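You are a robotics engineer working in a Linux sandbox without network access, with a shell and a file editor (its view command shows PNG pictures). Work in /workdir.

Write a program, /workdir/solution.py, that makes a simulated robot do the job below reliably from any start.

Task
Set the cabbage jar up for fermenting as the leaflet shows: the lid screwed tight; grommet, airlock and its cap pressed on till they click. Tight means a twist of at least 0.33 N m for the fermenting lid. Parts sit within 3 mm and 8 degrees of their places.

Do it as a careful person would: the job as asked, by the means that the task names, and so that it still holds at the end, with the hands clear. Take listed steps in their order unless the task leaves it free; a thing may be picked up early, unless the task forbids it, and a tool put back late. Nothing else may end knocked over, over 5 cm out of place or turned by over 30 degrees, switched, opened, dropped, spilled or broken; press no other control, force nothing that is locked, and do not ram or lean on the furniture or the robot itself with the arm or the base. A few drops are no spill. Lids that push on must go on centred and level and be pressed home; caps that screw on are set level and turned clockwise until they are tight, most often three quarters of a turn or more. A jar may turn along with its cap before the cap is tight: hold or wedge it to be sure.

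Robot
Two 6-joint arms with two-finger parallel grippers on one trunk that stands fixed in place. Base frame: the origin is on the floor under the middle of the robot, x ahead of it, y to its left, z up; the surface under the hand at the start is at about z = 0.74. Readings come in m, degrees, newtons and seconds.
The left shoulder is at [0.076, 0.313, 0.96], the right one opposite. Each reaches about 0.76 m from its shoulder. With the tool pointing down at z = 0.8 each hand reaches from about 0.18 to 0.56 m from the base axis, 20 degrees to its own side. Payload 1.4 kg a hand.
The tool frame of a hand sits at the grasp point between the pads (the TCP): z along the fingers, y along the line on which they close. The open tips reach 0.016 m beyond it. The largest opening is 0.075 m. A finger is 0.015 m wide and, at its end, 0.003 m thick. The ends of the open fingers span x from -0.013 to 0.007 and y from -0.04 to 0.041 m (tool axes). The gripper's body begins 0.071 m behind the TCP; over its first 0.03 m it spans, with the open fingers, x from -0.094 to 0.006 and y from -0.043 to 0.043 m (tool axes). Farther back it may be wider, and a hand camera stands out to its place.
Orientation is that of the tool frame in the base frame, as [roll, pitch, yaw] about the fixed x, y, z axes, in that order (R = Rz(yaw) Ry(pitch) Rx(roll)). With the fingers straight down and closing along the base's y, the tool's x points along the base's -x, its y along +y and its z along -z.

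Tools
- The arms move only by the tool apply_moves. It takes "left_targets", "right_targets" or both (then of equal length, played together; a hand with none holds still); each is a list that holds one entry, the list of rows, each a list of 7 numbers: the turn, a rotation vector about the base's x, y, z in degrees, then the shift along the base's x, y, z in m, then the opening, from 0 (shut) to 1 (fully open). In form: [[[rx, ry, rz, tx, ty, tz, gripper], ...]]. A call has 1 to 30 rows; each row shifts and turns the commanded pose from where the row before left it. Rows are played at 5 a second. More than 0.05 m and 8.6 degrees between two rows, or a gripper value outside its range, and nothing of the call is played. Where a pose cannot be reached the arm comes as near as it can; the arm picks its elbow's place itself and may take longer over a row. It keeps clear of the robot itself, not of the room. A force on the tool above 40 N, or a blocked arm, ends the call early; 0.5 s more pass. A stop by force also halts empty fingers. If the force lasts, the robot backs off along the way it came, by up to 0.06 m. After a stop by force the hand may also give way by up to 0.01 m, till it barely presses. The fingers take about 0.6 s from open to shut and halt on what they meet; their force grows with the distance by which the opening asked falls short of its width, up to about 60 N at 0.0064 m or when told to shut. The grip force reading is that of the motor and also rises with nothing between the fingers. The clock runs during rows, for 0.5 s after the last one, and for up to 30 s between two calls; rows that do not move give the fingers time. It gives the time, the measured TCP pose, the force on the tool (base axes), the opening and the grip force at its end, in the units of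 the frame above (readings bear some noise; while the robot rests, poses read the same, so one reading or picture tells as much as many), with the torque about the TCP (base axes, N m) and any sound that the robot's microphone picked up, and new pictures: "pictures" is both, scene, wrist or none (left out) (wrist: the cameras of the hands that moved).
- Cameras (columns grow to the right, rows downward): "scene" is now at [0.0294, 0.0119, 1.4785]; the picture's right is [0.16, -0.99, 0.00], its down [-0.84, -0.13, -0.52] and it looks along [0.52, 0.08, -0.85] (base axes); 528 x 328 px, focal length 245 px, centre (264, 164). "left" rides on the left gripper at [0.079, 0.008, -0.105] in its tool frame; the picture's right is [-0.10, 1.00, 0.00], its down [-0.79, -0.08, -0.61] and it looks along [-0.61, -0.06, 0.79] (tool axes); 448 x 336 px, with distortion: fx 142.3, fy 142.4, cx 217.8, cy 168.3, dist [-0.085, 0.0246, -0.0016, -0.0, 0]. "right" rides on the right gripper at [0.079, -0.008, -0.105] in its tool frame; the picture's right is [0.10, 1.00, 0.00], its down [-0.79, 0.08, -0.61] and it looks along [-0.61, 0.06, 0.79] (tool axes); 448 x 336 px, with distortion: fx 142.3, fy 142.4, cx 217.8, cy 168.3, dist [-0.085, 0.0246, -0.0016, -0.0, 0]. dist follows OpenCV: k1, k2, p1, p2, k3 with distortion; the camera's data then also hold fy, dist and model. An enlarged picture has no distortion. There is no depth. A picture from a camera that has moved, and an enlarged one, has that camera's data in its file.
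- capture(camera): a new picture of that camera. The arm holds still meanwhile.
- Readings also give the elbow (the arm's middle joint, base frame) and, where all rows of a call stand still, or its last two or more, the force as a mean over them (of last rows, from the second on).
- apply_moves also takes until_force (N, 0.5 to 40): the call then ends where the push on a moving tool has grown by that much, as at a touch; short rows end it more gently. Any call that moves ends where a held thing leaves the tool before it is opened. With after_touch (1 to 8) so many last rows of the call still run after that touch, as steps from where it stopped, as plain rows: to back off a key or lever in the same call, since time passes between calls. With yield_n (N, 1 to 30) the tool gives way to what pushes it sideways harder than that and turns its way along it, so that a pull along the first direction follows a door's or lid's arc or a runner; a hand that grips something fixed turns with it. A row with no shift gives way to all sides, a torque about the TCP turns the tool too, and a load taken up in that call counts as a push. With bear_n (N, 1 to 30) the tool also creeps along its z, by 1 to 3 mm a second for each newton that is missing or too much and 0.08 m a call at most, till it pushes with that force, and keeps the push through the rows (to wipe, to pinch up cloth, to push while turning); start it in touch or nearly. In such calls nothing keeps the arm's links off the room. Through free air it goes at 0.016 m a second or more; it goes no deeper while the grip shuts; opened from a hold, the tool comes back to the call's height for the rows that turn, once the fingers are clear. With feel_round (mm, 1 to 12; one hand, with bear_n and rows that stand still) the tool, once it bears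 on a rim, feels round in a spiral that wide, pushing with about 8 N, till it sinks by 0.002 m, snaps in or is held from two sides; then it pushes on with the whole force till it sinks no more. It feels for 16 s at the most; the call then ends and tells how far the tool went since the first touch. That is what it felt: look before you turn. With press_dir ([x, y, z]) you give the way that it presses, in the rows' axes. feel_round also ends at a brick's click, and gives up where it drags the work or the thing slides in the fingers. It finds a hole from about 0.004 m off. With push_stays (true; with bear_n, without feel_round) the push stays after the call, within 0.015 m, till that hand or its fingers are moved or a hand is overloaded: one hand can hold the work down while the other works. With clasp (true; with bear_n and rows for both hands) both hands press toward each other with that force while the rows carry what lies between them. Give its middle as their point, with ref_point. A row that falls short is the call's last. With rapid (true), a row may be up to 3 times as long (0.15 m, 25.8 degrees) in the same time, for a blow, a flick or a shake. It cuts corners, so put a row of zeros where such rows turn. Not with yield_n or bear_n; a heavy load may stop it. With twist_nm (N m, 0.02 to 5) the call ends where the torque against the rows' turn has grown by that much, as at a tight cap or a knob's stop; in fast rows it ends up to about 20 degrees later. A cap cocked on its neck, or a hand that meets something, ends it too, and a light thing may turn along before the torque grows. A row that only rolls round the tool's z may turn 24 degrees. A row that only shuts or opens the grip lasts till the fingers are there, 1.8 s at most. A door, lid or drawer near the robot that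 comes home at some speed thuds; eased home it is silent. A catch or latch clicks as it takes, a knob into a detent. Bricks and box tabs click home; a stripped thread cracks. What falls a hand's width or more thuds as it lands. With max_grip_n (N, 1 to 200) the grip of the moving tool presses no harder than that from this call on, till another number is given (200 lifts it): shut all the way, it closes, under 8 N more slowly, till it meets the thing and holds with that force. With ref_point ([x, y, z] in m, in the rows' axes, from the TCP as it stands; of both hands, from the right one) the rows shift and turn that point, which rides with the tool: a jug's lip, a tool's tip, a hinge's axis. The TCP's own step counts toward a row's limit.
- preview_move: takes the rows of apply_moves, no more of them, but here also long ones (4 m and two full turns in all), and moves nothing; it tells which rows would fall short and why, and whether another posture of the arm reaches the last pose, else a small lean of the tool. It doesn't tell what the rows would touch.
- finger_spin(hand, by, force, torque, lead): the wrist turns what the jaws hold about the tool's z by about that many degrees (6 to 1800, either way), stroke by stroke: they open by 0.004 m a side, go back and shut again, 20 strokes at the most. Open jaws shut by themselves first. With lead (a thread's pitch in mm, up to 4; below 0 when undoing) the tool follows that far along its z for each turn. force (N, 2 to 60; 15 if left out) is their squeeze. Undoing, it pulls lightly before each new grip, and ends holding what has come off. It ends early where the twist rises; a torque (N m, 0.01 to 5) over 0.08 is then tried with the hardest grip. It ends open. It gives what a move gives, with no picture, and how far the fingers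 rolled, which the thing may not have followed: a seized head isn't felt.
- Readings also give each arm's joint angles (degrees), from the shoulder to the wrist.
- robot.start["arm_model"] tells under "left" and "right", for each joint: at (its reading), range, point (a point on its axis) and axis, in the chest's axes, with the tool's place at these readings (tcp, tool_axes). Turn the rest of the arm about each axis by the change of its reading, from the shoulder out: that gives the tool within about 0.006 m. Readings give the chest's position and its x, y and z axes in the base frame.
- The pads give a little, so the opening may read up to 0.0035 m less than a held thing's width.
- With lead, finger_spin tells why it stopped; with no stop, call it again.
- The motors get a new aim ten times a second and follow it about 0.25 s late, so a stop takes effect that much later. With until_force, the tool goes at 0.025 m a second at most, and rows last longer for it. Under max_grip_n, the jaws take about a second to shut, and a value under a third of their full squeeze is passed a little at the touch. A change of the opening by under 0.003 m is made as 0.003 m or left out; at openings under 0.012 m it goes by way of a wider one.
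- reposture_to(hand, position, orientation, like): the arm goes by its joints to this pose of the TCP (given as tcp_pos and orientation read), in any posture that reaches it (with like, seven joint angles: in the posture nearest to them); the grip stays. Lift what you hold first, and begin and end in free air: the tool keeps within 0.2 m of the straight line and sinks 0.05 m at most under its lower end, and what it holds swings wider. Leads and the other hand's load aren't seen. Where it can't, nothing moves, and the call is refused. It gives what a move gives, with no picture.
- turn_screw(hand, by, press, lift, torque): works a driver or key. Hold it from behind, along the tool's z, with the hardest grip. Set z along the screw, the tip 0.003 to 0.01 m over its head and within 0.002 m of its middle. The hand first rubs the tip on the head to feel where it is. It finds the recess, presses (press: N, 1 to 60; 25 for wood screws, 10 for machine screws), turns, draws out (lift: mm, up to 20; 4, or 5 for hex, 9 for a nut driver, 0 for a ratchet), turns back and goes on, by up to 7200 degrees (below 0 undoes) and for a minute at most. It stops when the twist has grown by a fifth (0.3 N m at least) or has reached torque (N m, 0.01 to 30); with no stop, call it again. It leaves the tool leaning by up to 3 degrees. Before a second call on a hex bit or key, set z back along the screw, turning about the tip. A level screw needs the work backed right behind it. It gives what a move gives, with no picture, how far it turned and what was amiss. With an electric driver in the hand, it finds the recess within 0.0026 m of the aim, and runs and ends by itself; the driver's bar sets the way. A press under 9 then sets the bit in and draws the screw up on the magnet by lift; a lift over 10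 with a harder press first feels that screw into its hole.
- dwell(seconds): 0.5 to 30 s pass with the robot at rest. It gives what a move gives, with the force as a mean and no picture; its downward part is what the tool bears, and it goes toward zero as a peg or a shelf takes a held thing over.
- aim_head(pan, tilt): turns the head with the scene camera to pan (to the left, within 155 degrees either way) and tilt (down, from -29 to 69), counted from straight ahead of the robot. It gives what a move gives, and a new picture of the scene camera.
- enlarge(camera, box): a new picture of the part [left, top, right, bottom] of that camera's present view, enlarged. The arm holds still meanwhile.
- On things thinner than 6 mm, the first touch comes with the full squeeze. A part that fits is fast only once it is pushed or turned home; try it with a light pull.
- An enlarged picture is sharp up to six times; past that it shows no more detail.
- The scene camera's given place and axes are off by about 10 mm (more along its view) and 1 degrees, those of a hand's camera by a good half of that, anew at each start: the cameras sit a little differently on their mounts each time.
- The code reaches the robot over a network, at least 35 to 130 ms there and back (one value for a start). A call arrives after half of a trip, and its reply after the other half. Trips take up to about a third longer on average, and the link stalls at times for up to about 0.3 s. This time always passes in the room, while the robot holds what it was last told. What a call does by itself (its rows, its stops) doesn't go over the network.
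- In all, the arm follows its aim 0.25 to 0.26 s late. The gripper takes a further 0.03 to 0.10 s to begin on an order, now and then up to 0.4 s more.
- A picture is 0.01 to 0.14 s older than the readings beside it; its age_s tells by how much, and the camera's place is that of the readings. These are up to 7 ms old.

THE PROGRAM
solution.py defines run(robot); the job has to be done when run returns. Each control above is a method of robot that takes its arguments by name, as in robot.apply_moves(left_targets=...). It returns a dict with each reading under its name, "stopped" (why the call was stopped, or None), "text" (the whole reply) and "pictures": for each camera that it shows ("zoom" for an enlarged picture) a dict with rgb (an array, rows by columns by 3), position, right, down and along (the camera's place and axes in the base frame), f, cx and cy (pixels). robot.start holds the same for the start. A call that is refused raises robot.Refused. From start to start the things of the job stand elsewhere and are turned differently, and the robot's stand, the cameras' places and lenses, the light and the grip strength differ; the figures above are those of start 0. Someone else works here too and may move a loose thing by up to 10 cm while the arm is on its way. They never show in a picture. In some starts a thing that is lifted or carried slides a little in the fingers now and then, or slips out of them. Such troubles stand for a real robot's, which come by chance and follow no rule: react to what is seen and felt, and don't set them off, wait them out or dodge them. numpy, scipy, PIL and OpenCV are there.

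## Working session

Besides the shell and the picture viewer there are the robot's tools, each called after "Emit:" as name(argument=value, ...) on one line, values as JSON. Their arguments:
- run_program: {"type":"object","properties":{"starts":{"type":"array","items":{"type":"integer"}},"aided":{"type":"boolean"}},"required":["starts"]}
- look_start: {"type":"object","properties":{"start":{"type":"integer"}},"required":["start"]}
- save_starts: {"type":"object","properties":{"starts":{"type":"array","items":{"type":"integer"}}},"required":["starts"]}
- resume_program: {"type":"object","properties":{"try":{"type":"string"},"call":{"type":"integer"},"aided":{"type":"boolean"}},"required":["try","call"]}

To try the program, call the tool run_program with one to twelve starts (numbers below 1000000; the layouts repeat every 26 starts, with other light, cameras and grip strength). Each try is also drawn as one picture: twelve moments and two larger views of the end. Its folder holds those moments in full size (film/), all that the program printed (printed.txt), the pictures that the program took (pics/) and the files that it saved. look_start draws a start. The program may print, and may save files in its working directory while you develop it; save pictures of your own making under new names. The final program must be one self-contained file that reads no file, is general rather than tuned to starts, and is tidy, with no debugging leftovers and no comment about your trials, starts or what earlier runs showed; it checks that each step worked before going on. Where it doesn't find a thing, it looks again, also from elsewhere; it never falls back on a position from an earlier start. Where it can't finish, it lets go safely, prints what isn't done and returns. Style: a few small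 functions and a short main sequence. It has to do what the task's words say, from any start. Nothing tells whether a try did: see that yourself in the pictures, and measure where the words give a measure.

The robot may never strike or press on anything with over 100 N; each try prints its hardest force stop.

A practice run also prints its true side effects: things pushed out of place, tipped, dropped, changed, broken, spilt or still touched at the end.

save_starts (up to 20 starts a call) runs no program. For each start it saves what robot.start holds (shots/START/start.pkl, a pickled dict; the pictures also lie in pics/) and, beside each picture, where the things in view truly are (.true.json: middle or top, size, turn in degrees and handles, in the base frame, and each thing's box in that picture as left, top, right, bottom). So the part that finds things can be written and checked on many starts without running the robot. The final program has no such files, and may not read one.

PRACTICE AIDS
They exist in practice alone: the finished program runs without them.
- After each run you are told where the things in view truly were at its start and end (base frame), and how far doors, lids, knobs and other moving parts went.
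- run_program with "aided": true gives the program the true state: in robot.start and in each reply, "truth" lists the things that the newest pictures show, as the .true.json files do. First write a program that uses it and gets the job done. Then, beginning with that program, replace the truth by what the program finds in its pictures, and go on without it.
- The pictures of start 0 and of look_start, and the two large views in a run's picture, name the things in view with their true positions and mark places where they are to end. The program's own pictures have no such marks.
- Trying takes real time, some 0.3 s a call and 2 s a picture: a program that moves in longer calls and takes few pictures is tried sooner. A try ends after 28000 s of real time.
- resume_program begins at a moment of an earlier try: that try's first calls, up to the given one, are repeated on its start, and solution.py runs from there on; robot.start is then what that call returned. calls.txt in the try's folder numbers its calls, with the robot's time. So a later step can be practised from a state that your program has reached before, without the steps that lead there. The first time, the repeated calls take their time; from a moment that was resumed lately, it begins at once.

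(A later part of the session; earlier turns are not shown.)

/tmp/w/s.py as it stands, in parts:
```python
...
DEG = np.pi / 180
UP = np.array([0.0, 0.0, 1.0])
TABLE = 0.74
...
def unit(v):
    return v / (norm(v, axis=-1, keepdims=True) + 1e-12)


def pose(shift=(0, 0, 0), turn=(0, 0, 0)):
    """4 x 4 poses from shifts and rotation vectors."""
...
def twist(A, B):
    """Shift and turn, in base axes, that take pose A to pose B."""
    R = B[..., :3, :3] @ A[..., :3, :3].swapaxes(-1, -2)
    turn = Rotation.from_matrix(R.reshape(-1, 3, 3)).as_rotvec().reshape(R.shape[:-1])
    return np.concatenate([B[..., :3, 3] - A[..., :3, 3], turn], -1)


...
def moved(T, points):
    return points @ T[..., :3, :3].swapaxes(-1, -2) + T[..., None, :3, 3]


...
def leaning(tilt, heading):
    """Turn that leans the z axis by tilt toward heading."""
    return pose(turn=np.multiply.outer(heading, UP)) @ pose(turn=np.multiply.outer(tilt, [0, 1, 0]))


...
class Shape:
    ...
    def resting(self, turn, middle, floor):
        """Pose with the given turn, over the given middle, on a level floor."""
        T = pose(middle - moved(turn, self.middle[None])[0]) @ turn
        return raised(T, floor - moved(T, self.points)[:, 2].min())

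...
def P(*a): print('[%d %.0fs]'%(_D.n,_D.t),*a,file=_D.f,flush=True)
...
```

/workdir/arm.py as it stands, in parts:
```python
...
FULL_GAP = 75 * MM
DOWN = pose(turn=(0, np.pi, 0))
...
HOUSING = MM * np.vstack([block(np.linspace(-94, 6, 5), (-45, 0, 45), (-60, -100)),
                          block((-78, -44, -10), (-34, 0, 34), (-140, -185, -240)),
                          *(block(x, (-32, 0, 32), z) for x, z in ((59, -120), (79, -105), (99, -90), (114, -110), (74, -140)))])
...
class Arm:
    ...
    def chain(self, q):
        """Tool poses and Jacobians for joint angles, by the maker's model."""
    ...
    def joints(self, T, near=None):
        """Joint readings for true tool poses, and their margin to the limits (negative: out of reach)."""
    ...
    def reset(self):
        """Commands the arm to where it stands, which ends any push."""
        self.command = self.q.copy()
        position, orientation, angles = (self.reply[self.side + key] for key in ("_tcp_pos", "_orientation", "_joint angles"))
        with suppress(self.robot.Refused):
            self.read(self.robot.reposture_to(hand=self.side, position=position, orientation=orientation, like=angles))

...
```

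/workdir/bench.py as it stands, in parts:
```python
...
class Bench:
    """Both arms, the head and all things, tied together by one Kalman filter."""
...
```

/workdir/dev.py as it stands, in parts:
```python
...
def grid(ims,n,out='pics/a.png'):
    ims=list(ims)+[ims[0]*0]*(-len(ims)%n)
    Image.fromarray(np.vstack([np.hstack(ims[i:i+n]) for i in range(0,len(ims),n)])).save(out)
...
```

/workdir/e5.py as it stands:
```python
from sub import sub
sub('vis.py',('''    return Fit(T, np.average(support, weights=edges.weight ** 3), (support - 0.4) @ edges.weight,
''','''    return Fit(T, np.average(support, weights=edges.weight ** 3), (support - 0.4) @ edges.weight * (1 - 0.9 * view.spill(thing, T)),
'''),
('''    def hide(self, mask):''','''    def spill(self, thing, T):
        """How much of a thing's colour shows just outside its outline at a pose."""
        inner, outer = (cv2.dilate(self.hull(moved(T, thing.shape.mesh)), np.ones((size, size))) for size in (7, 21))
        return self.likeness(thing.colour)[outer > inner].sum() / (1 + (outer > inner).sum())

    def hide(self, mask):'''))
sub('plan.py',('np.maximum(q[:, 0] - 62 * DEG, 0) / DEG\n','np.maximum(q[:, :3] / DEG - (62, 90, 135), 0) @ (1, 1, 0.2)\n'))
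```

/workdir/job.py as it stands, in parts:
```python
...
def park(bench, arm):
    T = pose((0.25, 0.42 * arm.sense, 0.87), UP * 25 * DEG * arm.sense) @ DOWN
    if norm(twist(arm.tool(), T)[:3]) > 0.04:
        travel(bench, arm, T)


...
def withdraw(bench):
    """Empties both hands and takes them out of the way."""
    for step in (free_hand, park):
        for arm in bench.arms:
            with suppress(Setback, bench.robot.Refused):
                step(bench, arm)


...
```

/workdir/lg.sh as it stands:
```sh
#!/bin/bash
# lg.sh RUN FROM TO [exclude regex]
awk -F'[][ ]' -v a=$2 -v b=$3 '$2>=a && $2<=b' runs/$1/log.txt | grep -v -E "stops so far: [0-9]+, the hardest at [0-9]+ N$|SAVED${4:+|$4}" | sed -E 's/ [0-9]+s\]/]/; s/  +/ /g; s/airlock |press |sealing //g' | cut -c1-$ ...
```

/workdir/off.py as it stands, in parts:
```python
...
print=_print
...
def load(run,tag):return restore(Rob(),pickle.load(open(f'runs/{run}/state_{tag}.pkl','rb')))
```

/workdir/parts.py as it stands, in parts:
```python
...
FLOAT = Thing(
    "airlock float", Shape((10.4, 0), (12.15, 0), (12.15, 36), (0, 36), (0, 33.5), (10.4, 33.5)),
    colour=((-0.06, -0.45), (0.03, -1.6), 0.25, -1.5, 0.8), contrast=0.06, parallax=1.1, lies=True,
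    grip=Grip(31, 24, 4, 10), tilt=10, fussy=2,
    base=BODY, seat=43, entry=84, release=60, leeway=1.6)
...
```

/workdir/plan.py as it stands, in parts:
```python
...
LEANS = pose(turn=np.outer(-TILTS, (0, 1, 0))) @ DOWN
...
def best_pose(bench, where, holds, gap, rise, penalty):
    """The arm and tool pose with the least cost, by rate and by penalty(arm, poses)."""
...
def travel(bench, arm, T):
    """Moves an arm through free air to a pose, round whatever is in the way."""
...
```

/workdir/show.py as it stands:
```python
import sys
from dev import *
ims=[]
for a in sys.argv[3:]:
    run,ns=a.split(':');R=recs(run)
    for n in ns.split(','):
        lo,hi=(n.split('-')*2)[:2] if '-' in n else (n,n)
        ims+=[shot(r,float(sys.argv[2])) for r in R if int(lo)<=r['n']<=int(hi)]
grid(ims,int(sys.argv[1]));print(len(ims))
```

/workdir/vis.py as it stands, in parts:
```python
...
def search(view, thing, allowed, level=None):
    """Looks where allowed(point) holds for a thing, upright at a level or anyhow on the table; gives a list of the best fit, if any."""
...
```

```bash
cd /workdir && W=150 ./lg.sh 037_start25 1 193 "push|>>|see scene (lid|cap|float|body|grommet)" | cut -c1-130; python show.py 3 0.8 037_start16:439,442,445 037_start25:204-205,207
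```

```text
[15] ## jar disc [ 3.0 121.0] foot 8 tilt 0 weight [127.0 80.0] foot 7 tilt 17 jar [0.419, -0.003, 0.811]
[24] see scene jar q 0.85 step 0.0 err [17.8 0.2 0.0] tilt 0.0/0
[24] see scene disc q 0.92 step 0.0 err [ 8.0 0.8 15.0] tilt 2.4/0
[24] see scene weight q 0.72 step 0.0 err [ 3.1 0.2 19.3] tilt 16.8/17
[24] see scene ring q 0.94 step 0.0 err [10.4 1.7 9.1] tilt 1.0/0
[24] see scene body q 0.91 step 0.0 err [11.7 -6.7 0.3] tilt 89.4/90
[24] see scene float q 0.74 step 0.0 err [13.1 -8.5 -0.1] tilt 0.6/0
[24] see scene cap q 0.79 step 0.0 err [10.3 -8.3 0.4] tilt 13.4/12
[27] see right jar q 0.79 step 9.6 err [ 5.0 -8.0 -0.0] tilt 0.0/0
[27] route jar right tilt 16 grip 131 8 q [38.6 39.5 73.1 53.6 89.1 -6.5] spare None 1.5s
[30] see right jar q 0.81 step 7.2 err [11.1 -4.1 -0.0] tilt 0.0/0
[32] see right jar q 0.80 step 3.2 err [13.7 -2.3 -0.0] tilt 0.0/0
[35] grasp right jar gap 64.8
[55] see right jar q 0.84 step 2.9 err [15.2 -3.2 0.0] tilt 0.0/0
[55] ## disc disc [178.0 128.0] foot 8 tilt 0 weight [302.0 87.0] foot 7 tilt 17 jar [0.244, -0.01, 0.811]
[67] MOVED disc [0.422, 0.118, 0.768] [0.481, 0.126, 0.768]
[68] see left disc q 0.96 step 5.2 err [-37.8 -9.4 1.2] tilt 4.2/0
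[68] route disc left tilt 16 grip 33 6 q [22.6 41.6 90.8 30.7 88.3 -5.3] spare None 1.0s
[71] see left disc q 0.91 step 2.0 err [-36.2 -8.4 1.2] tilt 3.9/0
[73] see left disc q 0.94 step 0.6 err [-35.9 -8.8 1.2] tilt 3.8/0
[75] grasp left disc gap 8.6
[77] sight disc q 0.95 0.95 moved [-1.7 0.0 1.0] 0.3 deg tilt 3.8
[79] sight disc q 0.86 0.85 0.21 moved [ 0.1 -0.0 -0.1] 0.1 deg tilt 0.5 off [ -0.4 -0.2 175.9] TRUE rel [ 55.0 -10.0] foot 177 ti
[80] see left jar q 0.85 step 57.9 err [-35.6 14.6 0.0] tilt 0.0/0
[82] see left jar q 0.83 step 7.4 err [-30.1 9.7 0.0] tilt 0.0/0
[82] sight disc q 0.88 0.87 0.83 moved [-0.1 -0.0 0.1] 0.2 deg tilt 1.9 off [ 0.7 -0.6 176.7] TRUE rel [-3.0 3.0] foot 179 tilt 3
[87] see left jar q 0.86 step 3.5 err [-26.7 9.8 0.0] tilt 0.0/0
[87] sight disc q 0.86 0.86 0.86 moved [-0.1 -0.1 0.3] 0.1 deg tilt 2.8 off [ -0.6 -4.4 153.6] TRUE rel [-4.0 -1.0] foot 156 tilt 
[90] see left jar q 0.84 step 1.3 err [-25.9 10.8 0.0] tilt 0.0/0
[90] sight disc q 0.86 0.86 0.84 moved [ 0.2 0.1 -0.3] 0.2 deg tilt 1.0 off [ 0.7 -2.9 147.2] TRUE rel [-2.0 0.0] foot 148 tilt 2
[95] see left jar q 0.84 step 0.3 err [-25.6 10.8 0.0] tilt 0.0/0
[99] let go disc [ 0.6 -1.2 99.6] TRUE rel [-1.0 2.0] foot 100 tilt 1
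[107] see left disc q 0.81 step 1.9 err [-24.0 6.9 0.5] tilt 0.9/0
[107] see left jar q 0.85 step 3.2 err [-24.6 7.2 -0.0] tilt 0.0/0
[107] seated disc 1.3 [ -0.2 1.2 100.6] tilt 1.0 TRUE rel [-1.0 2.0] foot 100 tilt 0
[107] ## weight disc [-1.0 2.0] foot 100 tilt 0 weight [302.0 87.0] foot 7 tilt 17 jar [0.244, -0.01, 0.811]
[117] see scene jar q 0.75 step 41.9 err [16.6 -0.8 -0.0] tilt 0.0/0
[121] see right weight q 0.67 step 4.4 err [20.7 -4.7 11.4] tilt 17.0/17
[121] route weight right tilt 24 grip 28 5 q [32.7 70.0 43.4 36.6 80.1 10.1] spare None 1.7s
[124] see right weight q 0.67 step 0.5 err [20.4 -5.2 11.4] tilt 17.2/17
[126] see right weight q 0.64 step 1.6 err [20.2 -4.0 11.4] tilt 18.4/17
[131] grasp right weight gap 24.3
[133] sight weight q 0.51 0.52 moved [-2.8 0.2 2.0] 0.5 deg tilt 17.7
[135] see right jar q 0.79 step 2.3 err [17.8 1.3 0.0] tilt 0.0/0
[135] sight weight q 0.64 0.61 0.79 moved [ 0.6 0.0 -0.6] 0.4 deg tilt 0.4 off [ -3.3 -7.2 172.3] TRUE rel [-5.0 -7.0] foot 172 ti
[138] see right jar q 0.79 step 1.2 err [16.6 1.1 0.0] tilt 0.0/0
[138] sight weight q 0.61 0.61 0.79 moved [-0.2 0.1 0.2] 0.0 deg tilt 3.0 off [ 4.1 4.5 152.7] TRUE rel [2.0 4.0] foot 152 tilt 3
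[140] see right jar q 0.80 step 1.1 err [16.5 -0.1 0.0] tilt 0.0/0
[140] sight weight q 0.63 0.63 0.80 moved [-0.4 0.1 0.3] 0.4 deg tilt 1.2 off [ 1.1 2.0 143.7] TRUE rel [-1.0 2.0] foot 144 tilt 2
[146] see right jar q 0.82 step 0.6 err [16.6 -0.7 0.0] tilt 0.0/0
[152] let go weight [ -0.3 0.6 104.7] TRUE rel [-2.0 0.0] foot 105 tilt 2
[160] see right weight q 0.75 step 1.1 err [19.9 0.1 0.3] tilt 0.3/0
[160] see right jar q 0.81 step 2.5 err [19.1 -0.2 -0.1] tilt 0.0/0
[160] seated weight 2.4 [ -2.4 0.4 104.0] tilt 0.3 TRUE rel [-3.0 0.0] foot 104 tilt 0
[160] route weight right tilt 16 grip 28 5 q [ 55.6 14.6 109.9 43.9 89.3 -5.5] spare None 1.2s
[163] see right weight q 0.61 step 1.4 err [18.9 -0.5 0.9] tilt 0.9/0
[165] see right weight q 0.56 step 1.1 err [19.6 -0.9 0.8] tilt 0.7/0
[167] grasp right weight gap 24.8
[167] seated weight 2.8 [ -2.8 0.3 104.4] tilt 0.7 TRUE rel [-4.0 0.0] foot 104 tilt 0
[172] let go weight [ 0.7 -0.1 104.7] TRUE rel [0.0 0.0] foot 105 tilt 1
[180] see right weight q 0.73 step 0.9 err [20.5 -0.9 0.2] tilt 0.9/0
[180] see right jar q 0.82 step 0.8 err [19.7 -1.7 -0.1] tilt 0.0/0
[180] seated weight 0.7 [ -0.3 0.6 103.9] tilt 0.9 TRUE rel [-1.0 0.0] foot 104 tilt 0
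[180] ## ring disc [0.0 0.0] foot 100 tilt 0 weight [-1.0 0.0] foot 104 tilt 0 jar [0.244, -0.01, 0.811]
[193] see left ring q 0.94 step 48.1 err [-21.9 -7.3 0.9] tilt 1.6/0
[193] route ring left tilt 8 grip 6 4.5 q [ 8.3 40.6 96.8 33.4 88.5 -0.7] spare None 1.9s
6
```

View /workdir/pics/a.png

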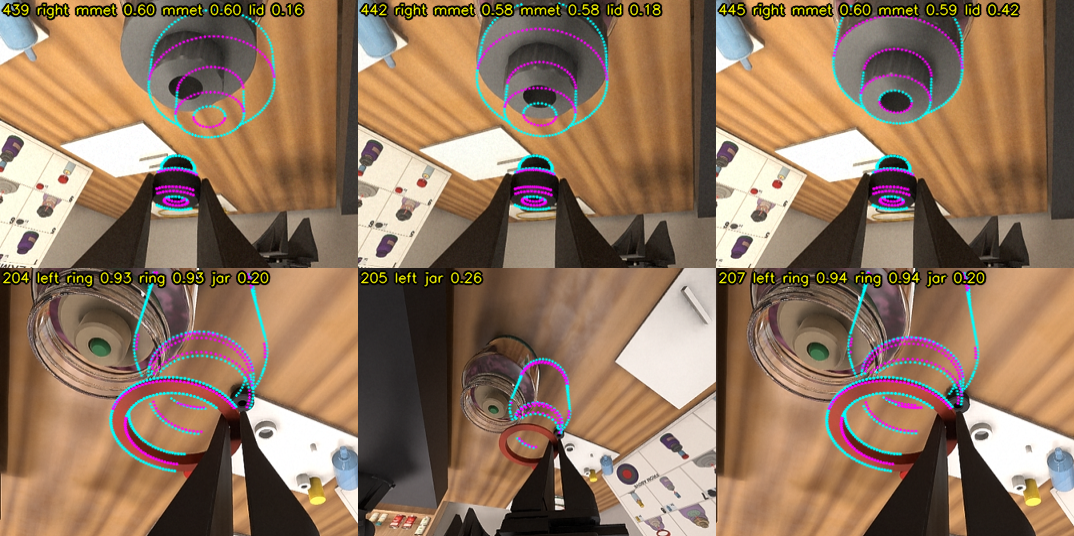

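```bash
cd /workdir && W=140 ./lg.sh 037_start24 465 720 "push|>>|see scene (lid|cap|body|grommet|jar)"
```

```text
[465] grasp right body gap 35.1
[469] let go body [-1.3 -1.3 1.1] TRUE rel [0.0 0.0] foot 158 tilt 1
[472] ## float disc [ 2.0 -1.0] foot 100 tilt 0 weight [ 1.0 -1.0] foot 104 tilt 0 jar [0.252, -0.019, 0.811]
[487] see right float q 0.74 step 18.1 err [ 6.3 -17.1 12.1] tilt 89.1/90
[487] see right float q 0.71 step 0.4 err [ 6.6 -17.3 11.9] tilt 91.2/90
[487] route float right tilt -45 grip 31 4 q [ 28.2 76.0 38.5 40.7 129.9 57.7] spare [0.0 0.0 1.0] 4.1s
[490] see right float q 0.70 step 5.5 err [ 7.8 -22.5 12.9] tilt 90.8/90
[492] see right float q 0.80 step 37.4 err [ 5.6 -22.7 4.0] tilt 103.2/90
[492] see right float q 0.82 step 0.8 err [ 5.7 -22.5 4.1] tilt 74.4/90
[492] grasp right float gap 37.8
[492] !! float: a pose is out of reach
[504] see scene float q 0.85 step 46.4 err [ 18.0 -2.6 -12.8] tilt 90.1/90
[507] see right float q 0.75 step 20.8 err [ 3.7 -13.7 0.9] tilt 90.6/90
[507] see right float q 0.72 step 0.4 err [ 3.7 -13.8 0.7] tilt 89.1/90
[507] route float right tilt -45 grip 31 4 q [ 27.6 74.4 40.9 39.4 128.0 57.0] spare [0.0 0.0 1.0] 4.7s
[510] see right float q 0.75 step 36.5 err [ 4.1 -12.5 0.2] tilt 90.2/90
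[510] see right float q 0.71 step 0.0 err [ 4.1 -12.5 0.2] tilt 89.8/90
[512] see right float q 0.79 step 35.1 err [ 6.1 -12.2 3.7] tilt 102.9/90
[512] see right float q 0.80 step 0.2 err [ 6.2 -12.0 3.9] tilt 76.0/90
[512] grasp right float gap 37.8
[512] !! float: a pose is out of reach
[524] see scene float q 0.88 step 33.5 err [ 10.3 -10.6 0.3] tilt 89.4/90
[527] see right float q 0.75 step 5.2 err [ 4.8 -14.9 2.7] tilt 89.5/90
[527] see right float q 0.73 step 1.2 err [ 3.8 -14.7 2.4] tilt 89.6/90
[527] route float right tilt -90 grip 31 4 q [10.7 77.5 34.6 43.6 69.1 52.4] spare [-0.7 0.7 0.0] 9.2s
[530] see right float q 0.76 step 27.1 err [ 12.3 -18.5 0.4] tilt 89.1/90
[530] see right float q 0.73 step 0.7 err [ 12.7 -18.4 0.4] tilt 93.1/90
[532] see right float q 0.77 step 43.3 err [ 6.9 -13.9 0.3] tilt 89.3/90
[532] see right float q 0.76 step 0.6 err [ 7.3 -14.1 0.1] tilt 90.4/90
[542] grasp right float gap 24.1
[543] MOVED float [0.638, -0.107, 0.752] [0.629, -0.109, 0.774]
[544] sight float q 0.85 0.89 moved [-3.1 -1.0 0.1] 2.3 deg tilt 89.4
[547] MOVED float [0.297, -0.228, 0.754] [0.306, -0.231, 0.755]
[563] !! float: the arm does not get where it is sent
[576] !! float: the arm does not get where it is sent
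[589] see right float q 0.81 step 1.5 err [ -5.2 -11.9 -1.3] tilt 94.2/89
[589] see right float q 0.84 step 1.3 err [ -5.5 -10.6 -1.8] tilt 88.8/89
[589] route float right tilt 75 grip 31 4 q [ 1.4 33.9 119.8 37.4 81.3 43.2] spare [-0.0 -1.0 0.0] 17.1s
[593] see right float q 0.84 step 1.2 err [ -5.1 -11.5 -1.0] tilt 88.9/89
[595] see right float q 0.84 step 0.9 err [ -5.1 -12.5 -0.9] tilt 88.3/89
[597] grasp right float gap 23.9
[599] sight float q 0.86 0.86 moved [-0.2 -0.1 0.4] 0.4 deg tilt 87.8
[601] MOVED float [0.306, -0.17, 0.784] [0.305, -0.17, 0.754]
[619] see left float q 0.82 step 0.4 err [ -2.6 -11.5 -0.1] tilt 88.3/89
[619] see left float q 0.81 step 0.2 err [ -2.5 -11.4 0.0] tilt 91.5/89
[619] route float right tilt -90 grip 31 4 q [ 19.1 32.0 120.8 41.8 84.4 106.6] spare [-0.0 -1.0 0.0] 10.5s
[624] see right float q 0.84 step 37.5 err [-2.2 -9.8 0.4] tilt 88.6/89
[624] see right float q 0.85 step 0.5 err [-2.2 -9.9 0.5] tilt 92.8/89
[626] see right float q 0.86 step 1.1 err [ -3.3 -10.0 0.8] tilt 92.2/89
[628] grasp right float gap 23.0
[630] sight float q 0.92 0.90 moved [-0.3 0.6 0.5] 1.6 deg tilt 90.6
[633] MOVED float [0.301, -0.175, 0.78] [0.299, -0.176, 0.753]
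[651] see left float q 0.78 step 0.5 err [-2.9 -7.1 0.0] tilt 91.5/90
[651] see left float q 0.84 step 1.6 err [-3.5 -8.7 -0.8] tilt 90.9/90
[651] route float right tilt 90 grip 31 4 q [ 32.5 35.4 114.7 41.2 80.4 -59.5] spare [-0.0 -1.0 0.0] 9.9s
[656] see right float q 0.83 step 1.6 err [-3.3 -7.5 0.3] tilt 90.8/90
[658] see right float q 0.81 step 0.3 err [-3.0 -7.5 0.4] tilt 90.9/90
[661] grasp right float gap 23.7
[663] sight float q 0.85 0.84 moved [ 0.5 -0.5 -0.6] 1.3 deg tilt 90.8
[666] MOVED float [0.303, -0.168, 0.782] [0.304, -0.169, 0.753]
[684] see left float q 0.84 step 0.8 err [-2.6 -7.8 -0.7] tilt 89.2/90
[684] see left float q 0.84 step 0.2 err [-2.6 -7.6 -0.6] tilt 90.7/90
[684] route float right tilt -90 grip 31 4 q [ 19.6 31.6 121.4 40.8 83.9 107.2] spare [-0.0 -1.0 0.0] 6.2s
[689] see right float q 0.85 step 1.0 err [-3.1 -8.4 -0.7] tilt 91.2/90
[691] see right float q 0.85 step 0.3 err [-3.1 -8.6 -0.7] tilt 91.8/90
[693] grasp right float gap 23.0
[695] sight float q 0.92 0.92 moved [-0.4 0.4 0.7] 1.8 deg tilt 89.8
[698] MOVED float [0.301, -0.175, 0.781] [0.301, -0.174, 0.753]
[716] see left float q 0.84 step 38.2 err [-3.7 -9.6 0.6] tilt 91.6/90
[716] route float right tilt 90 grip 31 4 q [ 32.7 37.1 111.5 44.9 80.6 -59.1] spare [-0.0 -1.0 0.0] 9.7s
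```

```bash
cd /workdir && W=140 ./lg.sh 037_start17 535 680 ">>|see scene (lid|cap|body|grommet|jar)|see .* (lid|body)"
```

```text
[543] see right float q 0.71 step 35.5 err [-6.9 -8.1 0.2] tilt 89.8/89
[543] route float right tilt 105 grip 31 4 q [ 30.5 71.4 42.5 44.7 81.5 -54.6] spare [-0.7 0.7 0.0] 17.9s
[546] see right float q 0.84 step 3.1 err [-4.8 -5.7 0.4] tilt 89.6/89
[548] see right float q 0.84 step 2.7 err [-2.6 -4.1 0.5] tilt 89.2/89
[552] grasp right float gap 23.5
[553] MOVED float [0.572, -0.027, 0.752] [0.566, -0.03, 0.783]
[554] sight float q 0.93 0.93 moved [ 2.8 0.1 -2.8] 0.3 deg tilt 90.4
[556] MOVED float [0.305, -0.176, 0.782] [0.312, -0.172, 0.753]
[557] push 2 f [0.7, 0.7, 6.0] t [0.01, 0.03, 0.03] z 18.7 q5 -104 gap 23.5
[571] see scene float q 0.83 step 33.1 err [-6.3 -8.2 0.4] tilt 91.6/90
[574] !! float: the arm does not get where it is sent
[588] !! float: the arm does not get where it is sent
[602] see right float q 0.83 step 31.9 err [-7.7 -3.1 0.0] tilt 89.5/90
[602] route float right tilt -105 grip 31 4 q [ 14.1 32.5 122.4 32.0 75.7 62.6] spare [-0.0 -1.0 0.0] 19.0s
[606] see right float q 0.78 step 7.6 err [-0.2 -3.0 0.1] tilt 90.0/90
[608] see right float q 0.79 step 6.4 err [ 3.7 -8.1 -0.2] tilt 91.6/90
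[613] grasp right float gap 23.9
[615] sight float q 0.63 0.63 moved [-0.1 0.2 -0.2] 0.7 deg tilt 92.4
[617] MOVED float [0.297, -0.179, 0.78] [0.297, -0.18, 0.752]
[618] push 2 f [-1.2, -1.4, 6.1] t [0.08, 0.01, 0.05] z 24.7 q5 -47 gap 23.9
[635] see right float q 0.78 step 1.5 err [ 1.3 -1.8 0.0] tilt 89.2/89
[635] route float right tilt -45 grip 31 4 q [ 1.4 32.4 128.2 34.2 42.6 -82.1] spare [0.0 0.0 1.0] 6.7s
[638] see right float q 0.82 step 0.1 err [ 1.3 -1.8 0.1] tilt 89.2/89
[640] see right float q 0.80 step 0.2 err [ 1.2 -1.7 0.3] tilt 89.1/89
[642] grasp right float gap 23.5
[644] sight float q 0.87 0.87 moved [0.5 0.8 0.4] 3.0 deg tilt 87.1
[648] push 2 f [1.0, 0.2, 3.4] t [-0.09, 0.02, -0.05] z 37.9 q5 44 gap 23.5
[664] see right float q 0.87 step 0.8 err [ 0.5 -2.5 -0.2] tilt 0.9/0
[664] route float right tilt 16 grip 31 4 q [ 25.5 16.7 134.4 25.7 73.1 -73.7] spare None 1.1s
[667] see right float q 0.88 step 0.8 err [-0.2 -2.6 0.2] tilt 0.7/0
[669] see right float q 0.87 step 0.4 err [-0.5 -2.8 0.2] tilt 0.5/0
[674] grasp right float gap 23.7
[676] sight float q 0.85 0.86 moved [-0.7 0.3 0.6] 0.9 deg tilt 1.0
[678] sight float q 0.90 0.90 0.70 0.65 moved [ 0.4 -0.2 -0.0] 2.3 deg tilt 2.8 off [ -3.0 1.5 109.9] TRUE rel [-3.0 1.0] foot 268 tilt 2
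```

```bash
cd /workdir && sed -n '571,577p' runs/037_start17/calls.txt | cut -c1-250; grep -n -A1 -B3 "does not get" runs/037_start17/log.txt runs/037_start24/log.txt | cut -c1-260 | grep -v "see scene"; cat off.py; cat t21.py; cat dev.py | head -40
```

```text
571 1122.6 s enlarge
572 1129.7 s reposture_to
573 1135.9 s apply_moves
574 1136.7 s reposture_to
575 1138.5 s apply_moves
576 1140.2 s apply_moves
577 1142.4 s apply_moves
runs/037_start17/log.txt-234-[556 1101s]   MOVED airlock float [0.305, -0.176, 0.782] [0.312, -0.172, 0.753]
runs/037_start17/log.txt-235-[557 1104s]   push 2 f [0.7, 0.7, 6.0] t [0.01, 0.03, 0.03] z 18.7 q5 -104 gap 23.5
runs/037_start17/log.txt:237:[574 1137s] !! airlock float: the arm does not get where it is sent
runs/037_start17/log.txt:238:[588 1164s] !! airlock float: the arm does not get where it is sent
runs/037_start17/log.txt-239-[602 1192s]   see right airlock float q 0.83 step 31.9 err [-7.7 -3.1  0.0] tilt 89.5/90
--
runs/037_start24/log.txt-240-[544 1161s] sight airlock float q 0.85 0.89 moved [-3.1 -1.0  0.1] 2.3 deg tilt 89.4
runs/037_start24/log.txt-241-[547 1170s]   MOVED airlock float [0.297, -0.228, 0.754] [0.306, -0.231, 0.755]
runs/037_start24/log.txt-242-[547 1172s]   push 2 f [-1.8, -0.7, 0.9] t [0.05, -0.02, 0.02] z 19.4 q5 53 gap 24.1
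runs/037_start24/log.txt:243:[563 1194s] !! airlock float: the arm does not get where it is sent
runs/037_start24/log.txt:244:[576 1212s] !! airlock float: the arm does not get where it is sent
runs/037_start24/log.txt-245-[589 1230s]   see right airlock float q 0.81 step 1.5 err [ -5.2 -11.9  -1.3] tilt 94.2/89
import sys,os,pickle
os.makedirs('/tmp/w',exist_ok=True)
os.system('cat geo.py parts.py vis.py arm.py bench.py plan.py job.py hooks.py | grep -v -E "^from (geo|parts|vis|arm|bench|plan|job) import" > /tmp/w/s.py');os.chdir('/tmp/w');exec(compile(open('s.py').read(),'s.py','exec'));os.chdir('/workdir')
print=_print
class Rob:start={};Refused=KeyError
def load(run,tag):return restore(Rob(),pickle.load(open(f'runs/{run}/state_{tag}.pkl','rb')))
from off import *
import time as _tm
for run,tag,th in (('035_start40','float',FLOAT),('032_start5','float',FLOAT),('035_start9','body',BODY),('035_start34','body',BODY)):
    b=load(run,tag)
    print(run,'mid',middle_of(th)*1000,'axis',th.pose[:3,2]*10)
    for grip in [th.grip]+[BY_STEM]*(th is BODY)+[replace(th.grip,beyond=4,slack=8)]:
        t=_tm.time();o=sorted([o for arm in b.arms for o in routes(b,arm,th,grip)],key=lambda o:o[0])
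        for c,arm,g,T,sp in o[:1]:
            h=inv(th.pose)@T;print('  ',g.height,g.beyond,'cost %.1f'%c,arm.side,'tilt %.0f'%np.degrees(np.arctan2(-h[2,0],-h[2,2])),'z',T[:3,2]*10,None if sp is None else sp[:3,2],'%.0fs'%(_tm.time()-t))
from vis import *
import dataclasses,json,pickle,glob
from PIL import Image
np.set_printoptions(precision=2,suppress=True,linewidth=200)
NAMES=dict(zip(['cabbage jar','press disc','stoneware weight','sealing ring','fermenting lid','rubber grommet','airlock body','airlock float','airlock cap'],THINGS))
def load(f):
    c=json.load(open(f[:-4]+'.json'));c['rgb']=np.array(Image.open(f).convert('RGB'));return c
def draw(view,items,k=2):
    im=cv2.resize(view.rgb,None,fx=k,fy=k,interpolation=cv2.INTER_CUBIC)
    for shape,T in items:
        try:e=Edges(view,dataclasses.replace(WEIGHT,shape=shape),T,2)
        except OutOfSight:continue
        for u,w in zip(e.pixels,e.weight): cv2.circle(im,tuple(np.round(((u+.5)*k-.5)*16).astype(int)),6*k,(0,255,255) if w==1 else (255,0,255),-1,cv2.LINE_AA,4)
    return im
def crop(v,sh,T,size=200,k=3,text=''):
    im=draw(v,[(sh,T)],k);mid=moved(T,sh.middle[None])[0];u=np.clip((v.pixels(mid)*k).astype(int),0,v.size*k)
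    h=min(599,int(np.hypot(sh.radius,sh.height/2)*v.scale(mid)*1.2*k))
    im=cv2.resize(np.pad(im,((600,600),(600,600),(0,0)))[u[1]+600-h:u[1]+600+h,u[0]+600-h:u[0]+600+h],(size,size),interpolation=cv2.INTER_AREA)
    cv2.putText(im,text,(2,12),0,0.4,(255,255,0),1,cv2.LINE_AA);return im
def grid(ims,n,out='pics/a.png'):
    ims=list(ims)+[ims[0]*0]*(-len(ims)%n)
    Image.fromarray(np.vstack([np.hstack(ims[i:i+n]) for i in range(0,len(ims),n)])).save(out)
BY={t.name:t for t in THINGS};TN={t.name:n for n,t in NAMES.items()}
def recs(run): return [r for f in sorted(glob.glob(f'runs/{run}/views*.pkl')) for r in pickle.load(open(f,'rb'))]
def view_of(r,f=None):
    v=View(dict(r,rgb=cv2.imdecode(r['rgb'],1)),f['camera'] if f else r['camera'],r['wood'])
    if f:v.hidden=np.unpackbits(f['hidden'])[:v.hidden.size].reshape(v.hidden.shape).astype(np.float32)
    return v
def shot(r,k=1.5,like=None):
    v=view_of(r);im=cv2.resize(v.rgb if like is None else (v.likeness(like.colour)[...,None]*[255,255,255]).astype(np.uint8),None,fx=k,fy=k,interpolation=cv2.INTER_CUBIC);txt='%d %s '%(r['n'],r['side'])
    for f in r['fits']:
        if f['pose'] is None:continue
        v=view_of(r,f);txt+='%s %.2f '%(f['name'][-4:],f['q'])
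        try:e=Edges(v,BY[f['name']],f['pose'],2)
        except OutOfSight:continue
        for u,w in zip(e.pixels,e.weight): cv2.circle(im,tuple(np.round(((u+.5)*k-.5)*16).astype(int)),11,(0,255,255) if w==1 else (255,0,255),-1,cv2.LINE_AA,4)
    im=cv2.resize(im,(int(448*k),int(336*k)),interpolation=cv2.INTER_AREA)
    for c,t in(((0,0,0),3),((255,255,0),1)):cv2.putText(im,txt,(2,14),0,0.45,c,t,cv2.LINE_AA)
    return im
```

```bash
cd /workdir && cat > t31.py <<'E'
from off import *
for run,mid,ax in (('037_start17',(0.306,-0.18,0.753),(-0.7,0.7,0)),('037_start24',(0.30,-0.24,0.755),(-0.7,0.7,0))):
    b=load(run,'float');ax=unit(np.array(ax));point=np.array(mid)
    FLOAT.pose=FLOAT.shape.resting(leaning(np.pi/2,np.arctan2(ax[1],ax[0])),point,TABLE)
    for a in b.arms:a.q=a.joints(pose((0.25, 0.42 * a.sense, 0.87), UP * 25 * DEG * a.sense) @ DOWN)[0]
    holds = LEANS[:6] @ pose(UP * -0.07)
    arm, T = best_pose(b, pose(point), holds, FULL_GAP, 0,lambda arm, T: 12 - 12 * abs(unit((T @ arm.mount)[..., :3, 3] - point) @ ax))
    print(arm.side,arm.q/DEG,arm.joints(T)[0]/DEG,T[:3,3]*1000,T[:3,2]*10,(T@arm.mount)[:3,3]*1000)
print(arm.limits/DEG)
E
python t31.py; awk '$1>=572 && $1<=577' runs/037_start17/lags.txt | cut -c1-200;  awk '$1>=561 && $1<=566' runs/037_start24/lags.txt | cut -c1-200
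```

```text
right [-31.6   4.7 124.5  48.6  87.7  -1.6] [ 52.4  16.1 132.4  35.6 128.5 104.3] [ 274.2 -148.2  806.6] [ 4.5 -4.5 -7.7] [183.9 -69.4 827.0]
right [-28.9   3.8 125.4  49.0  88.6  -5.7] [ 45.3   5.9 144.8  27.6 129.4  88.3] [ 268.2 -208.2  808.6] [ 4.5 -4.5 -7.7] [ 166.9 -111.4  840.1]
[[-148.0  173.0]
 [ -88.0  118.0]
 [   2.0  175.0]
 [ -88.0   88.0]
 [   2.0  178.0]
 [-118.0  118.0]]
577 r 6 47.48 15.70 132.12 36.20 126.32 97.69 -0.00 -6.96 -4.35 11.27 0.00 -0.00 -0.24 -6.78 -5.13 11.10 -0.00 -0.19 0.35 -1.51 -0.74 1.44 -0.03 0.35
566 r 17 29.93 1.37 145.37 31.39 118.18 61.43 -59.51 1.74 -20.15 18.03 -29.64 -67.52 -59.53 2.40 -20.15 18.31 -29.46 -67.51 -0.51 1.07 -1.27 1.08 -1.13 -1.25
```

```bash
cd /workdir && cat > t32.py <<'E'
from off import *
b=load('037_start17','float');a=b.arms[1]
print(a.pivots*1000,a.zero/DEG)
for q in ([47.48,15.70,132.12,36.20,126.32,97.69],[29.93,1.37,145.37,31.39,118.18,61.43]):
    T=a.chain(np.array(q)*DEG)[0];P=moved(T,HOUSING)*1000
    i=np.argsort(P[:,0])[:4];print(np.c_[P[i],HOUSING[i]*1000]);print('wrist',moved(T,np.array([[-0.044,0,-0.24],[-0.044,0,-0.185]]))*1000)
E
python t32.py; ls exp | head -30; grep -l preview exp/* *.py | head; grep -h -i -r "short" runs/0[0-2]*/printed.txt | cut -c1-260 | sort | uniq | head -8
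```

```text
[[  60.0 -299.9  919.2]
 [  77.8 -290.7  960.1]
 [ 113.9 -272.0 1220.9]
 [ 337.2 -156.5 1241.5]
 [ 373.0 -138.0 1168.0]
 [ 338.0 -155.5 1132.2]] [27.3  8.9 90.2 80.3 89.1 26.3]
[[ 156.1  -52.8  825.5  114.0  -32.0 -110.0]
 [ 165.2  -63.8  873.4   74.0  -32.0 -140.0]
 [ 168.0  -72.0 1003.7  -10.0  -34.0 -240.0]
 [ 171.9  -70.7  818.4   99.0  -32.0  -90.0]]
wrist [[ 211.5  -70.2 1024.3]
 [ 233.4  -94.5  980.1]]
[[ 117.1 -172.2  866.9  114.0  -32.0 -110.0]
 [ 134.1 -186.7  855.7   99.0  -32.0  -90.0]
 [ 134.9 -146.4  860.6  114.0    0.0 -110.0]
 [ 140.8 -177.9  910.5   74.0  -32.0 -140.0]]
wrist [[ 225.7 -164.4 1043.0]
 [ 240.0 -186.1  994.6]]
c.py
e1.py
e10.py
e2.py
e3.py
e4.py
e5.py
e6.py
e7.py
e8.py
e9.py
ends.py
ramp.py
res.py
settle.py
exp/e5.py
```

```bash
cd /workdir && cat exp/e5.py | head -40; cat mk.sh; grep -l preview runs/*/solution.py
```

```text
def run(robot):
    a=Arm(robot,'right');a.g=0
    def raw(tag,rows,**k):
        r=robot.apply_moves(right_targets=[[list(map(float,x))+[a.g] for x in rows]],pictures='none',**k);a.read(r)
        print(tag,'t',r['t'],'p',(a.p*1000).round(1),'dq',np.degrees(a.q-q0).round(1),'f',a.f,'tq',r['right_wrist_torque'],r['stopped'],'|',r['text'].split('\n')[0][:200]);return r
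    Z=[[0]*6]
    for tilt in(0,10):
        R=rz(45)@ry(-tilt)@DOWN;P=np.array([0.28,-0.06,0.785])
        q=a.K.ik(P,R,a.q)
        r=robot.reposture_to(hand='right',position=P.tolist(),orientation=Rot.from_matrix(R).as_euler('xyz',degrees=True).tolist());a.read(r);q0=q
        print('reposture',r['text'] if tilt==0 else '',np.degrees(a.q-q).round(2))
        if tilt==0: print(robot.preview_move(right_targets=[[[0,0,0,0,0,-0.01,0]]]))
        raw('still',Z*3)
        r=raw('touch',[[0,0,0,0,0,-0.005]]*12,until_force=4)
        if tilt==0:print(r['text'])
        raw('still',Z*3)
        for i in range(4):raw('push5',[[0,0,0,0,0,-0.005]]+Z*3)
        raw('up20',[[0,0,0,0,0,0.01]]*2+Z*3)
        raw('up20',[[0,0,0,0,0,0.01]]*2+Z*3)
        raw('dn20',[[0,0,0,0,0,-0.01]]*2+Z*3)
        for f in(10,25):
            r=raw('bear%d'%f,Z*20,bear_n=f)
            if tilt==0 and f==10:print(r['text'])
            raw('still',Z*3)
        r=raw('bear25 dir stay',Z*20,bear_n=25,press_dir=[0,0,-1],push_stays=True)
        raw('still',Z*3)
        raw('up20',[[0,0,0,0,0,0.01]]*2+Z*3)
        raw('up20',[[0,0,0,0,0,0.01]]*2+Z*3)
#!/bin/bash
python - "$@" <<'END'
import re,sys
parts=[re.sub(r'(?m)^from (geo|parts|vis|arm|bench|plan|job) import.*\n','',open(f).read()).strip('\n') for f in 'geo.py parts.py vis.py arm.py bench.py plan.py job.py'.split()+sys.argv[1:]]
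open('/workdir/solution.py','w').write('\n\n\n'.join(parts)+'\n')
END
runs/009_start0/solution.py
```

```bash
cd /workdir && cat > exp/prev.py <<'E'
def run(robot):
    import pickle
    bench=Bench(robot);withdraw(bench);out=[]
    rng=np.random.default_rng(int(abs(robot.start['left_tcp_pos'][0])*1e4))
    for a in bench.arms:
        travel(bench,a,pose((0.3,0.25*a.sense,0.92))@DOWN);a.reset();n=0
        while n<450:
            T=pose((rng.uniform(0.2,0.36),a.sense*rng.uniform(-0.05,0.34),rng.uniform(0.76,1.05)))@leaning(rng.uniform(0,65)*DEG,rng.uniform(0,7))@pose(turn=UP*rng.uniform(0,7))@DOWN
            q,m=a.joints(T)
            if m<0 or moved(T,HOUSING)[:,2].min()<TABLE:continue
            n+=1;way=np.linspace(a.command,q,31);poses=a.chain(way)[0];ch=twist(poses[:-1],poses[1:])
            rows=np.c_[ch[:,3:]/DEG,ch[:,:3],np.ones(30)].tolist()
            try:t=robot.preview_move(**{a.side+'_targets':[rows]})['text']
            except robot.Refused as e:t='REF '+str(e)
            out.append((a.side,way,poses,t))
        park(bench,a)
    pickle.dump(out,open('prev.pkl','wb'))
E
./mk.sh exp/prev.py
```

```text
(no output)
```

Emit:
run_program(starts=[17,24], aided=true)

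```text
start 17: the program ran to its end; ended at 100 s after 913 calls; force stops 0; side effects: none; picture: runs/038_start17/film.png
truly, at the start (base frame, m): cabbage jar middle [0.48, 0.049, 0.811], turned -95.0 degrees; press disc middle [0.447, 0.175, 0.768], turned -90.0 degrees; stoneware weight middle [0.569, 0.177, 0.764], turned 83.0 degrees; sealing ring middle [0.447, 0.26, 0.76], turned -90.0 degrees; airlock float middle [0.577, -0.024, 0.752], turned 179.0 degrees; fermenting lid middle [0.553, 0.291, 0.766], turned -81.0 degrees; rubber grommet middle [0.401, -0.142, 0.759], turned -22.0 degrees; airlock body middle [0.503, -0.165, 0.766], turned 134.0 degrees; airlock cap middle [0.501, -0.041, 0.755], turned 129.0 degrees; airlock board middle [0.502, -0.12, 0.753], turned -90.0 degrees; jar weight board middle [0.502, 0.22, 0.748], turned -90.0 degrees; green hose plug middle [0.438, -0.413, 0.756], turned 10.0 degrees; green hose plug middle [0.438, -0.451, 0.756], turned -15.0 degrees; red hose plug middle [0.438, -0.491, 0.756], turned 5.0 degrees
truly, at the end (base frame, m): cabbage jar middle [0.48, 0.049, 0.811], turned -95.0 degrees; press disc middle [0.447, 0.175, 0.768], turned -90.0 degrees; stoneware weight middle [0.569, 0.177, 0.764], turned 83.0 degrees; sealing ring middle [0.447, 0.26, 0.76], turned -90.0 degrees; airlock float middle [0.577, -0.024, 0.752], turned 179.0 degrees; fermenting lid middle [0.553, 0.291, 0.766], turned -81.0 degrees; rubber grommet middle [0.401, -0.142, 0.759], turned -22.0 degrees; airlock body middle [0.503, -0.165, 0.766], turned 134.0 degrees; airlock cap middle [0.501, -0.041, 0.755], turned 129.0 degrees; green hose plug middle [0.438, -0.413, 0.756], turned 10.0 degrees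; green hose plug middle [0.438, -0.451, 0.756], turned -15.0 degrees; red hose plug middle [0.438, -0.491, 0.756], turned 5.0 degrees; black hose plug middle [0.438, 0.533, 0.756], turned -37.0 degrees; red hose plug middle [0.438, -0.529, 0.756], turned -19.0 degrees; black hose plug middle [0.438, 0.571, 0.756], turned 36.0 degrees; yellow hose plug middle [0.438, 0.609, 0.756], turned -13.0 degrees

start 24: the program ran to its end; ended at 111 s after 913 calls; force stops 0; side effects: none; picture: runs/038_start24/film.png
truly, at the start (base frame, m): cabbage jar middle [0.433, 0.133, 0.811], turned -94.0 degrees; press disc middle [0.492, 0.266, 0.768], turned -111.0 degrees; stoneware weight middle [0.587, 0.247, 0.764], turned 127.0 degrees; sealing ring middle [0.447, 0.36, 0.76], turned -90.0 degrees; airlock float middle [0.639, -0.106, 0.752], turned 53.0 degrees; fermenting lid middle [0.559, 0.424, 0.763], turned 60.0 degrees; rubber grommet middle [0.601, 0.071, 0.752], turned -146.0 degrees; airlock body middle [0.413, 0.019, 0.766], turned 36.0 degrees; airlock cap middle [0.423, -0.072, 0.756], turned -7.0 degrees; jar weight board middle [0.502, 0.32, 0.748], turned -90.0 degrees; airlock board middle [0.506, -0.02, 0.753], turned -90.0 degrees; green hose plug middle [0.438, -0.313, 0.756], turned 10.0 degrees; green hose plug middle [0.438, -0.351, 0.756], turned -15.0 degrees; fermenting jar leaflet middle [0.732, 0.145, 0.873], turned -90.0 degrees; red hose plug middle [0.438, -0.391, 0.756], turned 5.0 degrees
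truly, at the end (base frame, m): cabbage jar middle [0.433, 0.133, 0.811], turned -94.0 degrees; press disc middle [0.492, 0.266, 0.768], turned -111.0 degrees; stoneware weight middle [0.587, 0.247, 0.764], turned 127.0 degrees; sealing ring middle [0.447, 0.36, 0.76], turned -90.0 degrees; airlock float middle [0.639, -0.106, 0.752], turned 53.0 degrees; fermenting lid middle [0.559, 0.424, 0.763], turned 60.0 degrees; rubber grommet middle [0.601, 0.071, 0.752], turned -146.0 degrees; airlock body middle [0.413, 0.019, 0.766], turned 36.0 degrees; airlock cap middle [0.423, -0.072, 0.756], turned -7.0 degrees; red hose plug middle [0.438, -0.429, 0.756], turned -19.0 degrees; red hose plug middle [0.438, -0.391, 0.756], turned 5.0 degrees; green hose plug middle [0.438, -0.351, 0.756], turned -15.0 degrees; green hose plug middle [0.438, -0.313, 0.756], turned 10.0 degrees; jar weight board middle [0.502, 0.32, 0.748], turned -90.0 degrees; black hose plug middle [0.438, 0.633, 0.756], turned -37.0 degrees; long hose board middle [0.552, -0.41, 0.744], turned -90.0 degrees
```

```bash
cd /workdir && cp sol_036.py solution.py && cat > t33.py <<'E'
import pickle,re,collections
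D=pickle.load(open('runs/038_start17/prev.pkl','rb'))+pickle.load(open('runs/038_start24/prev.pkl','rb'))
c=collections.Counter(re.sub(r'-?[\d.]+','#',d[3])[:170].replace('left','S').replace('right','S') for d in D)
for k,v in c.most_common(12):print(v,k)
print([d[3] for d in D if len(d[3])>150][0][:700])
E
python t33.py
```

```text
1648 every row is in reach
17 S hand would fall short: row # (row #: the arm would meet the robot's body; short by # m and # degrees; no clear posture reaches the last pose from here; it does with 
17 S hand would fall short: row #, # (row #: the arm would meet the robot's body; short by # m and # degrees; no clear posture reaches the last pose from here; it does w
10 S hand would fall short: row #, #, # (row #: the arm would meet the robot's body; short by # m and # degrees; no clear posture reaches the last pose from here; it does
9 S hand would fall short: row #, # (row #: the arm would meet the robot's body; short by # m and # degrees; no clear posture reaches the last pose from here; it does wi
9 S hand would fall short: row #, #, #, # (row #: the arm would meet the robot's body; short by # m and # degrees; no clear posture reaches the last pose from here; it d
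9 S hand would fall short: row #, #, #, # (row #: the arm would meet the robot's body; short by # m and # degrees; no clear posture reaches the last pose from here; it 
8 S hand would fall short: row # (row #: the arm would meet the robot's body; short by # m and # degrees; no clear posture reaches the last pose from here; it does with
7 S hand would fall short: row #, #, #, #, #, # (row #: the arm would meet the robot's body; short by # m and # degrees; no clear posture reaches the last pose from her
7 S hand would fall short: row #, #, # (row #: the arm would meet the robot's body; short by # m and # degrees; no clear posture reaches the last pose from here; it doe
5 S hand would fall short: row #, #, #, #, # (row #: the arm would meet the robot's body; short by # m and # degrees; no clear posture reaches the last pose from here; i
5 S hand would fall short: row #, #, #, #, # (row #: the arm would meet the robot's body; short by # m and # degrees; no clear posture reaches the last pose from here)
left hand would fall short: row 23, 24, 25, 26, 27, 28, 29, 30 (row 23: the arm would meet the robot's body; short by 0.012 m and 5.0 degrees; no clear posture reaches the last pose from here)
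```

```bash
cd /workdir && cat > t33.py <<'E'
from off import *
import re,collections
D=pickle.load(open('runs/038_start17/prev.pkl','rb'))+pickle.load(open('runs/038_start24/prev.pkl','rb'))
print(collections.Counter(re.search(r'\(row \d+: ([^;]*)',d[3]).group(1) for d in D if 'short' in d[3]))
free=[];hit=[]
M=np.diag([1,-1,1,1.])
for side,way,poses,t in D:
    if side=='left':poses=M@poses@M
    if 'short' in t:
        k=int(re.search(r'\(row (\d+)',t).group(1));free+=[(q,T) for q,T in zip(way[max(0,k-4):k],poses[max(0,k-4):k])];hit.append((way[k],poses[k]))
    else:free+=[(way[-1],poses[-1]),(way[-5],poses[-5])]
pickle.dump((free,hit),open('/tmp/fh.pkl','wb'))
import matplotlib;matplotlib.use('Agg');import matplotlib.pyplot as plt
F=moved(np.array([T for q,T in free]),HOUSING).reshape(-1,3);H=moved(np.array([T for q,T in hit]),HOUSING).reshape(-1,3)
fig,ax=plt.subplots(1,5,figsize=(14,5),sharey=True)
for a,(lo,hi) in zip(ax,((0.74,0.84),(0.84,0.94),(0.94,1.04),(1.04,1.14),(1.14,1.4))):
    for P,c in((H,'r'),(F,'g')):
        s=(P[:,2]>lo)&(P[:,2]<hi);a.plot(P[s,0],P[s,1],c+'.',ms=2)
    a.set_xlim(0.0,0.26);a.set_ylim(-0.45,0.15);a.set_aspect('equal');a.set_title(str((lo,hi)));a.grid()
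plt.tight_layout();plt.savefig('pics/a.png',dpi=75)
E
python t33.py
```

```text
Counter({"the arm would meet the robot's body": 152})Traceback (most recent call last):
  File "/workdir/t33.py", line 13, in <module>
    import matplotlib;matplotlib.use('Agg');import matplotlib.pyplot as plt
    ^^^^^^^^^^^^^^^^^
ModuleNotFoundError: No module named 'matplotlib'
```

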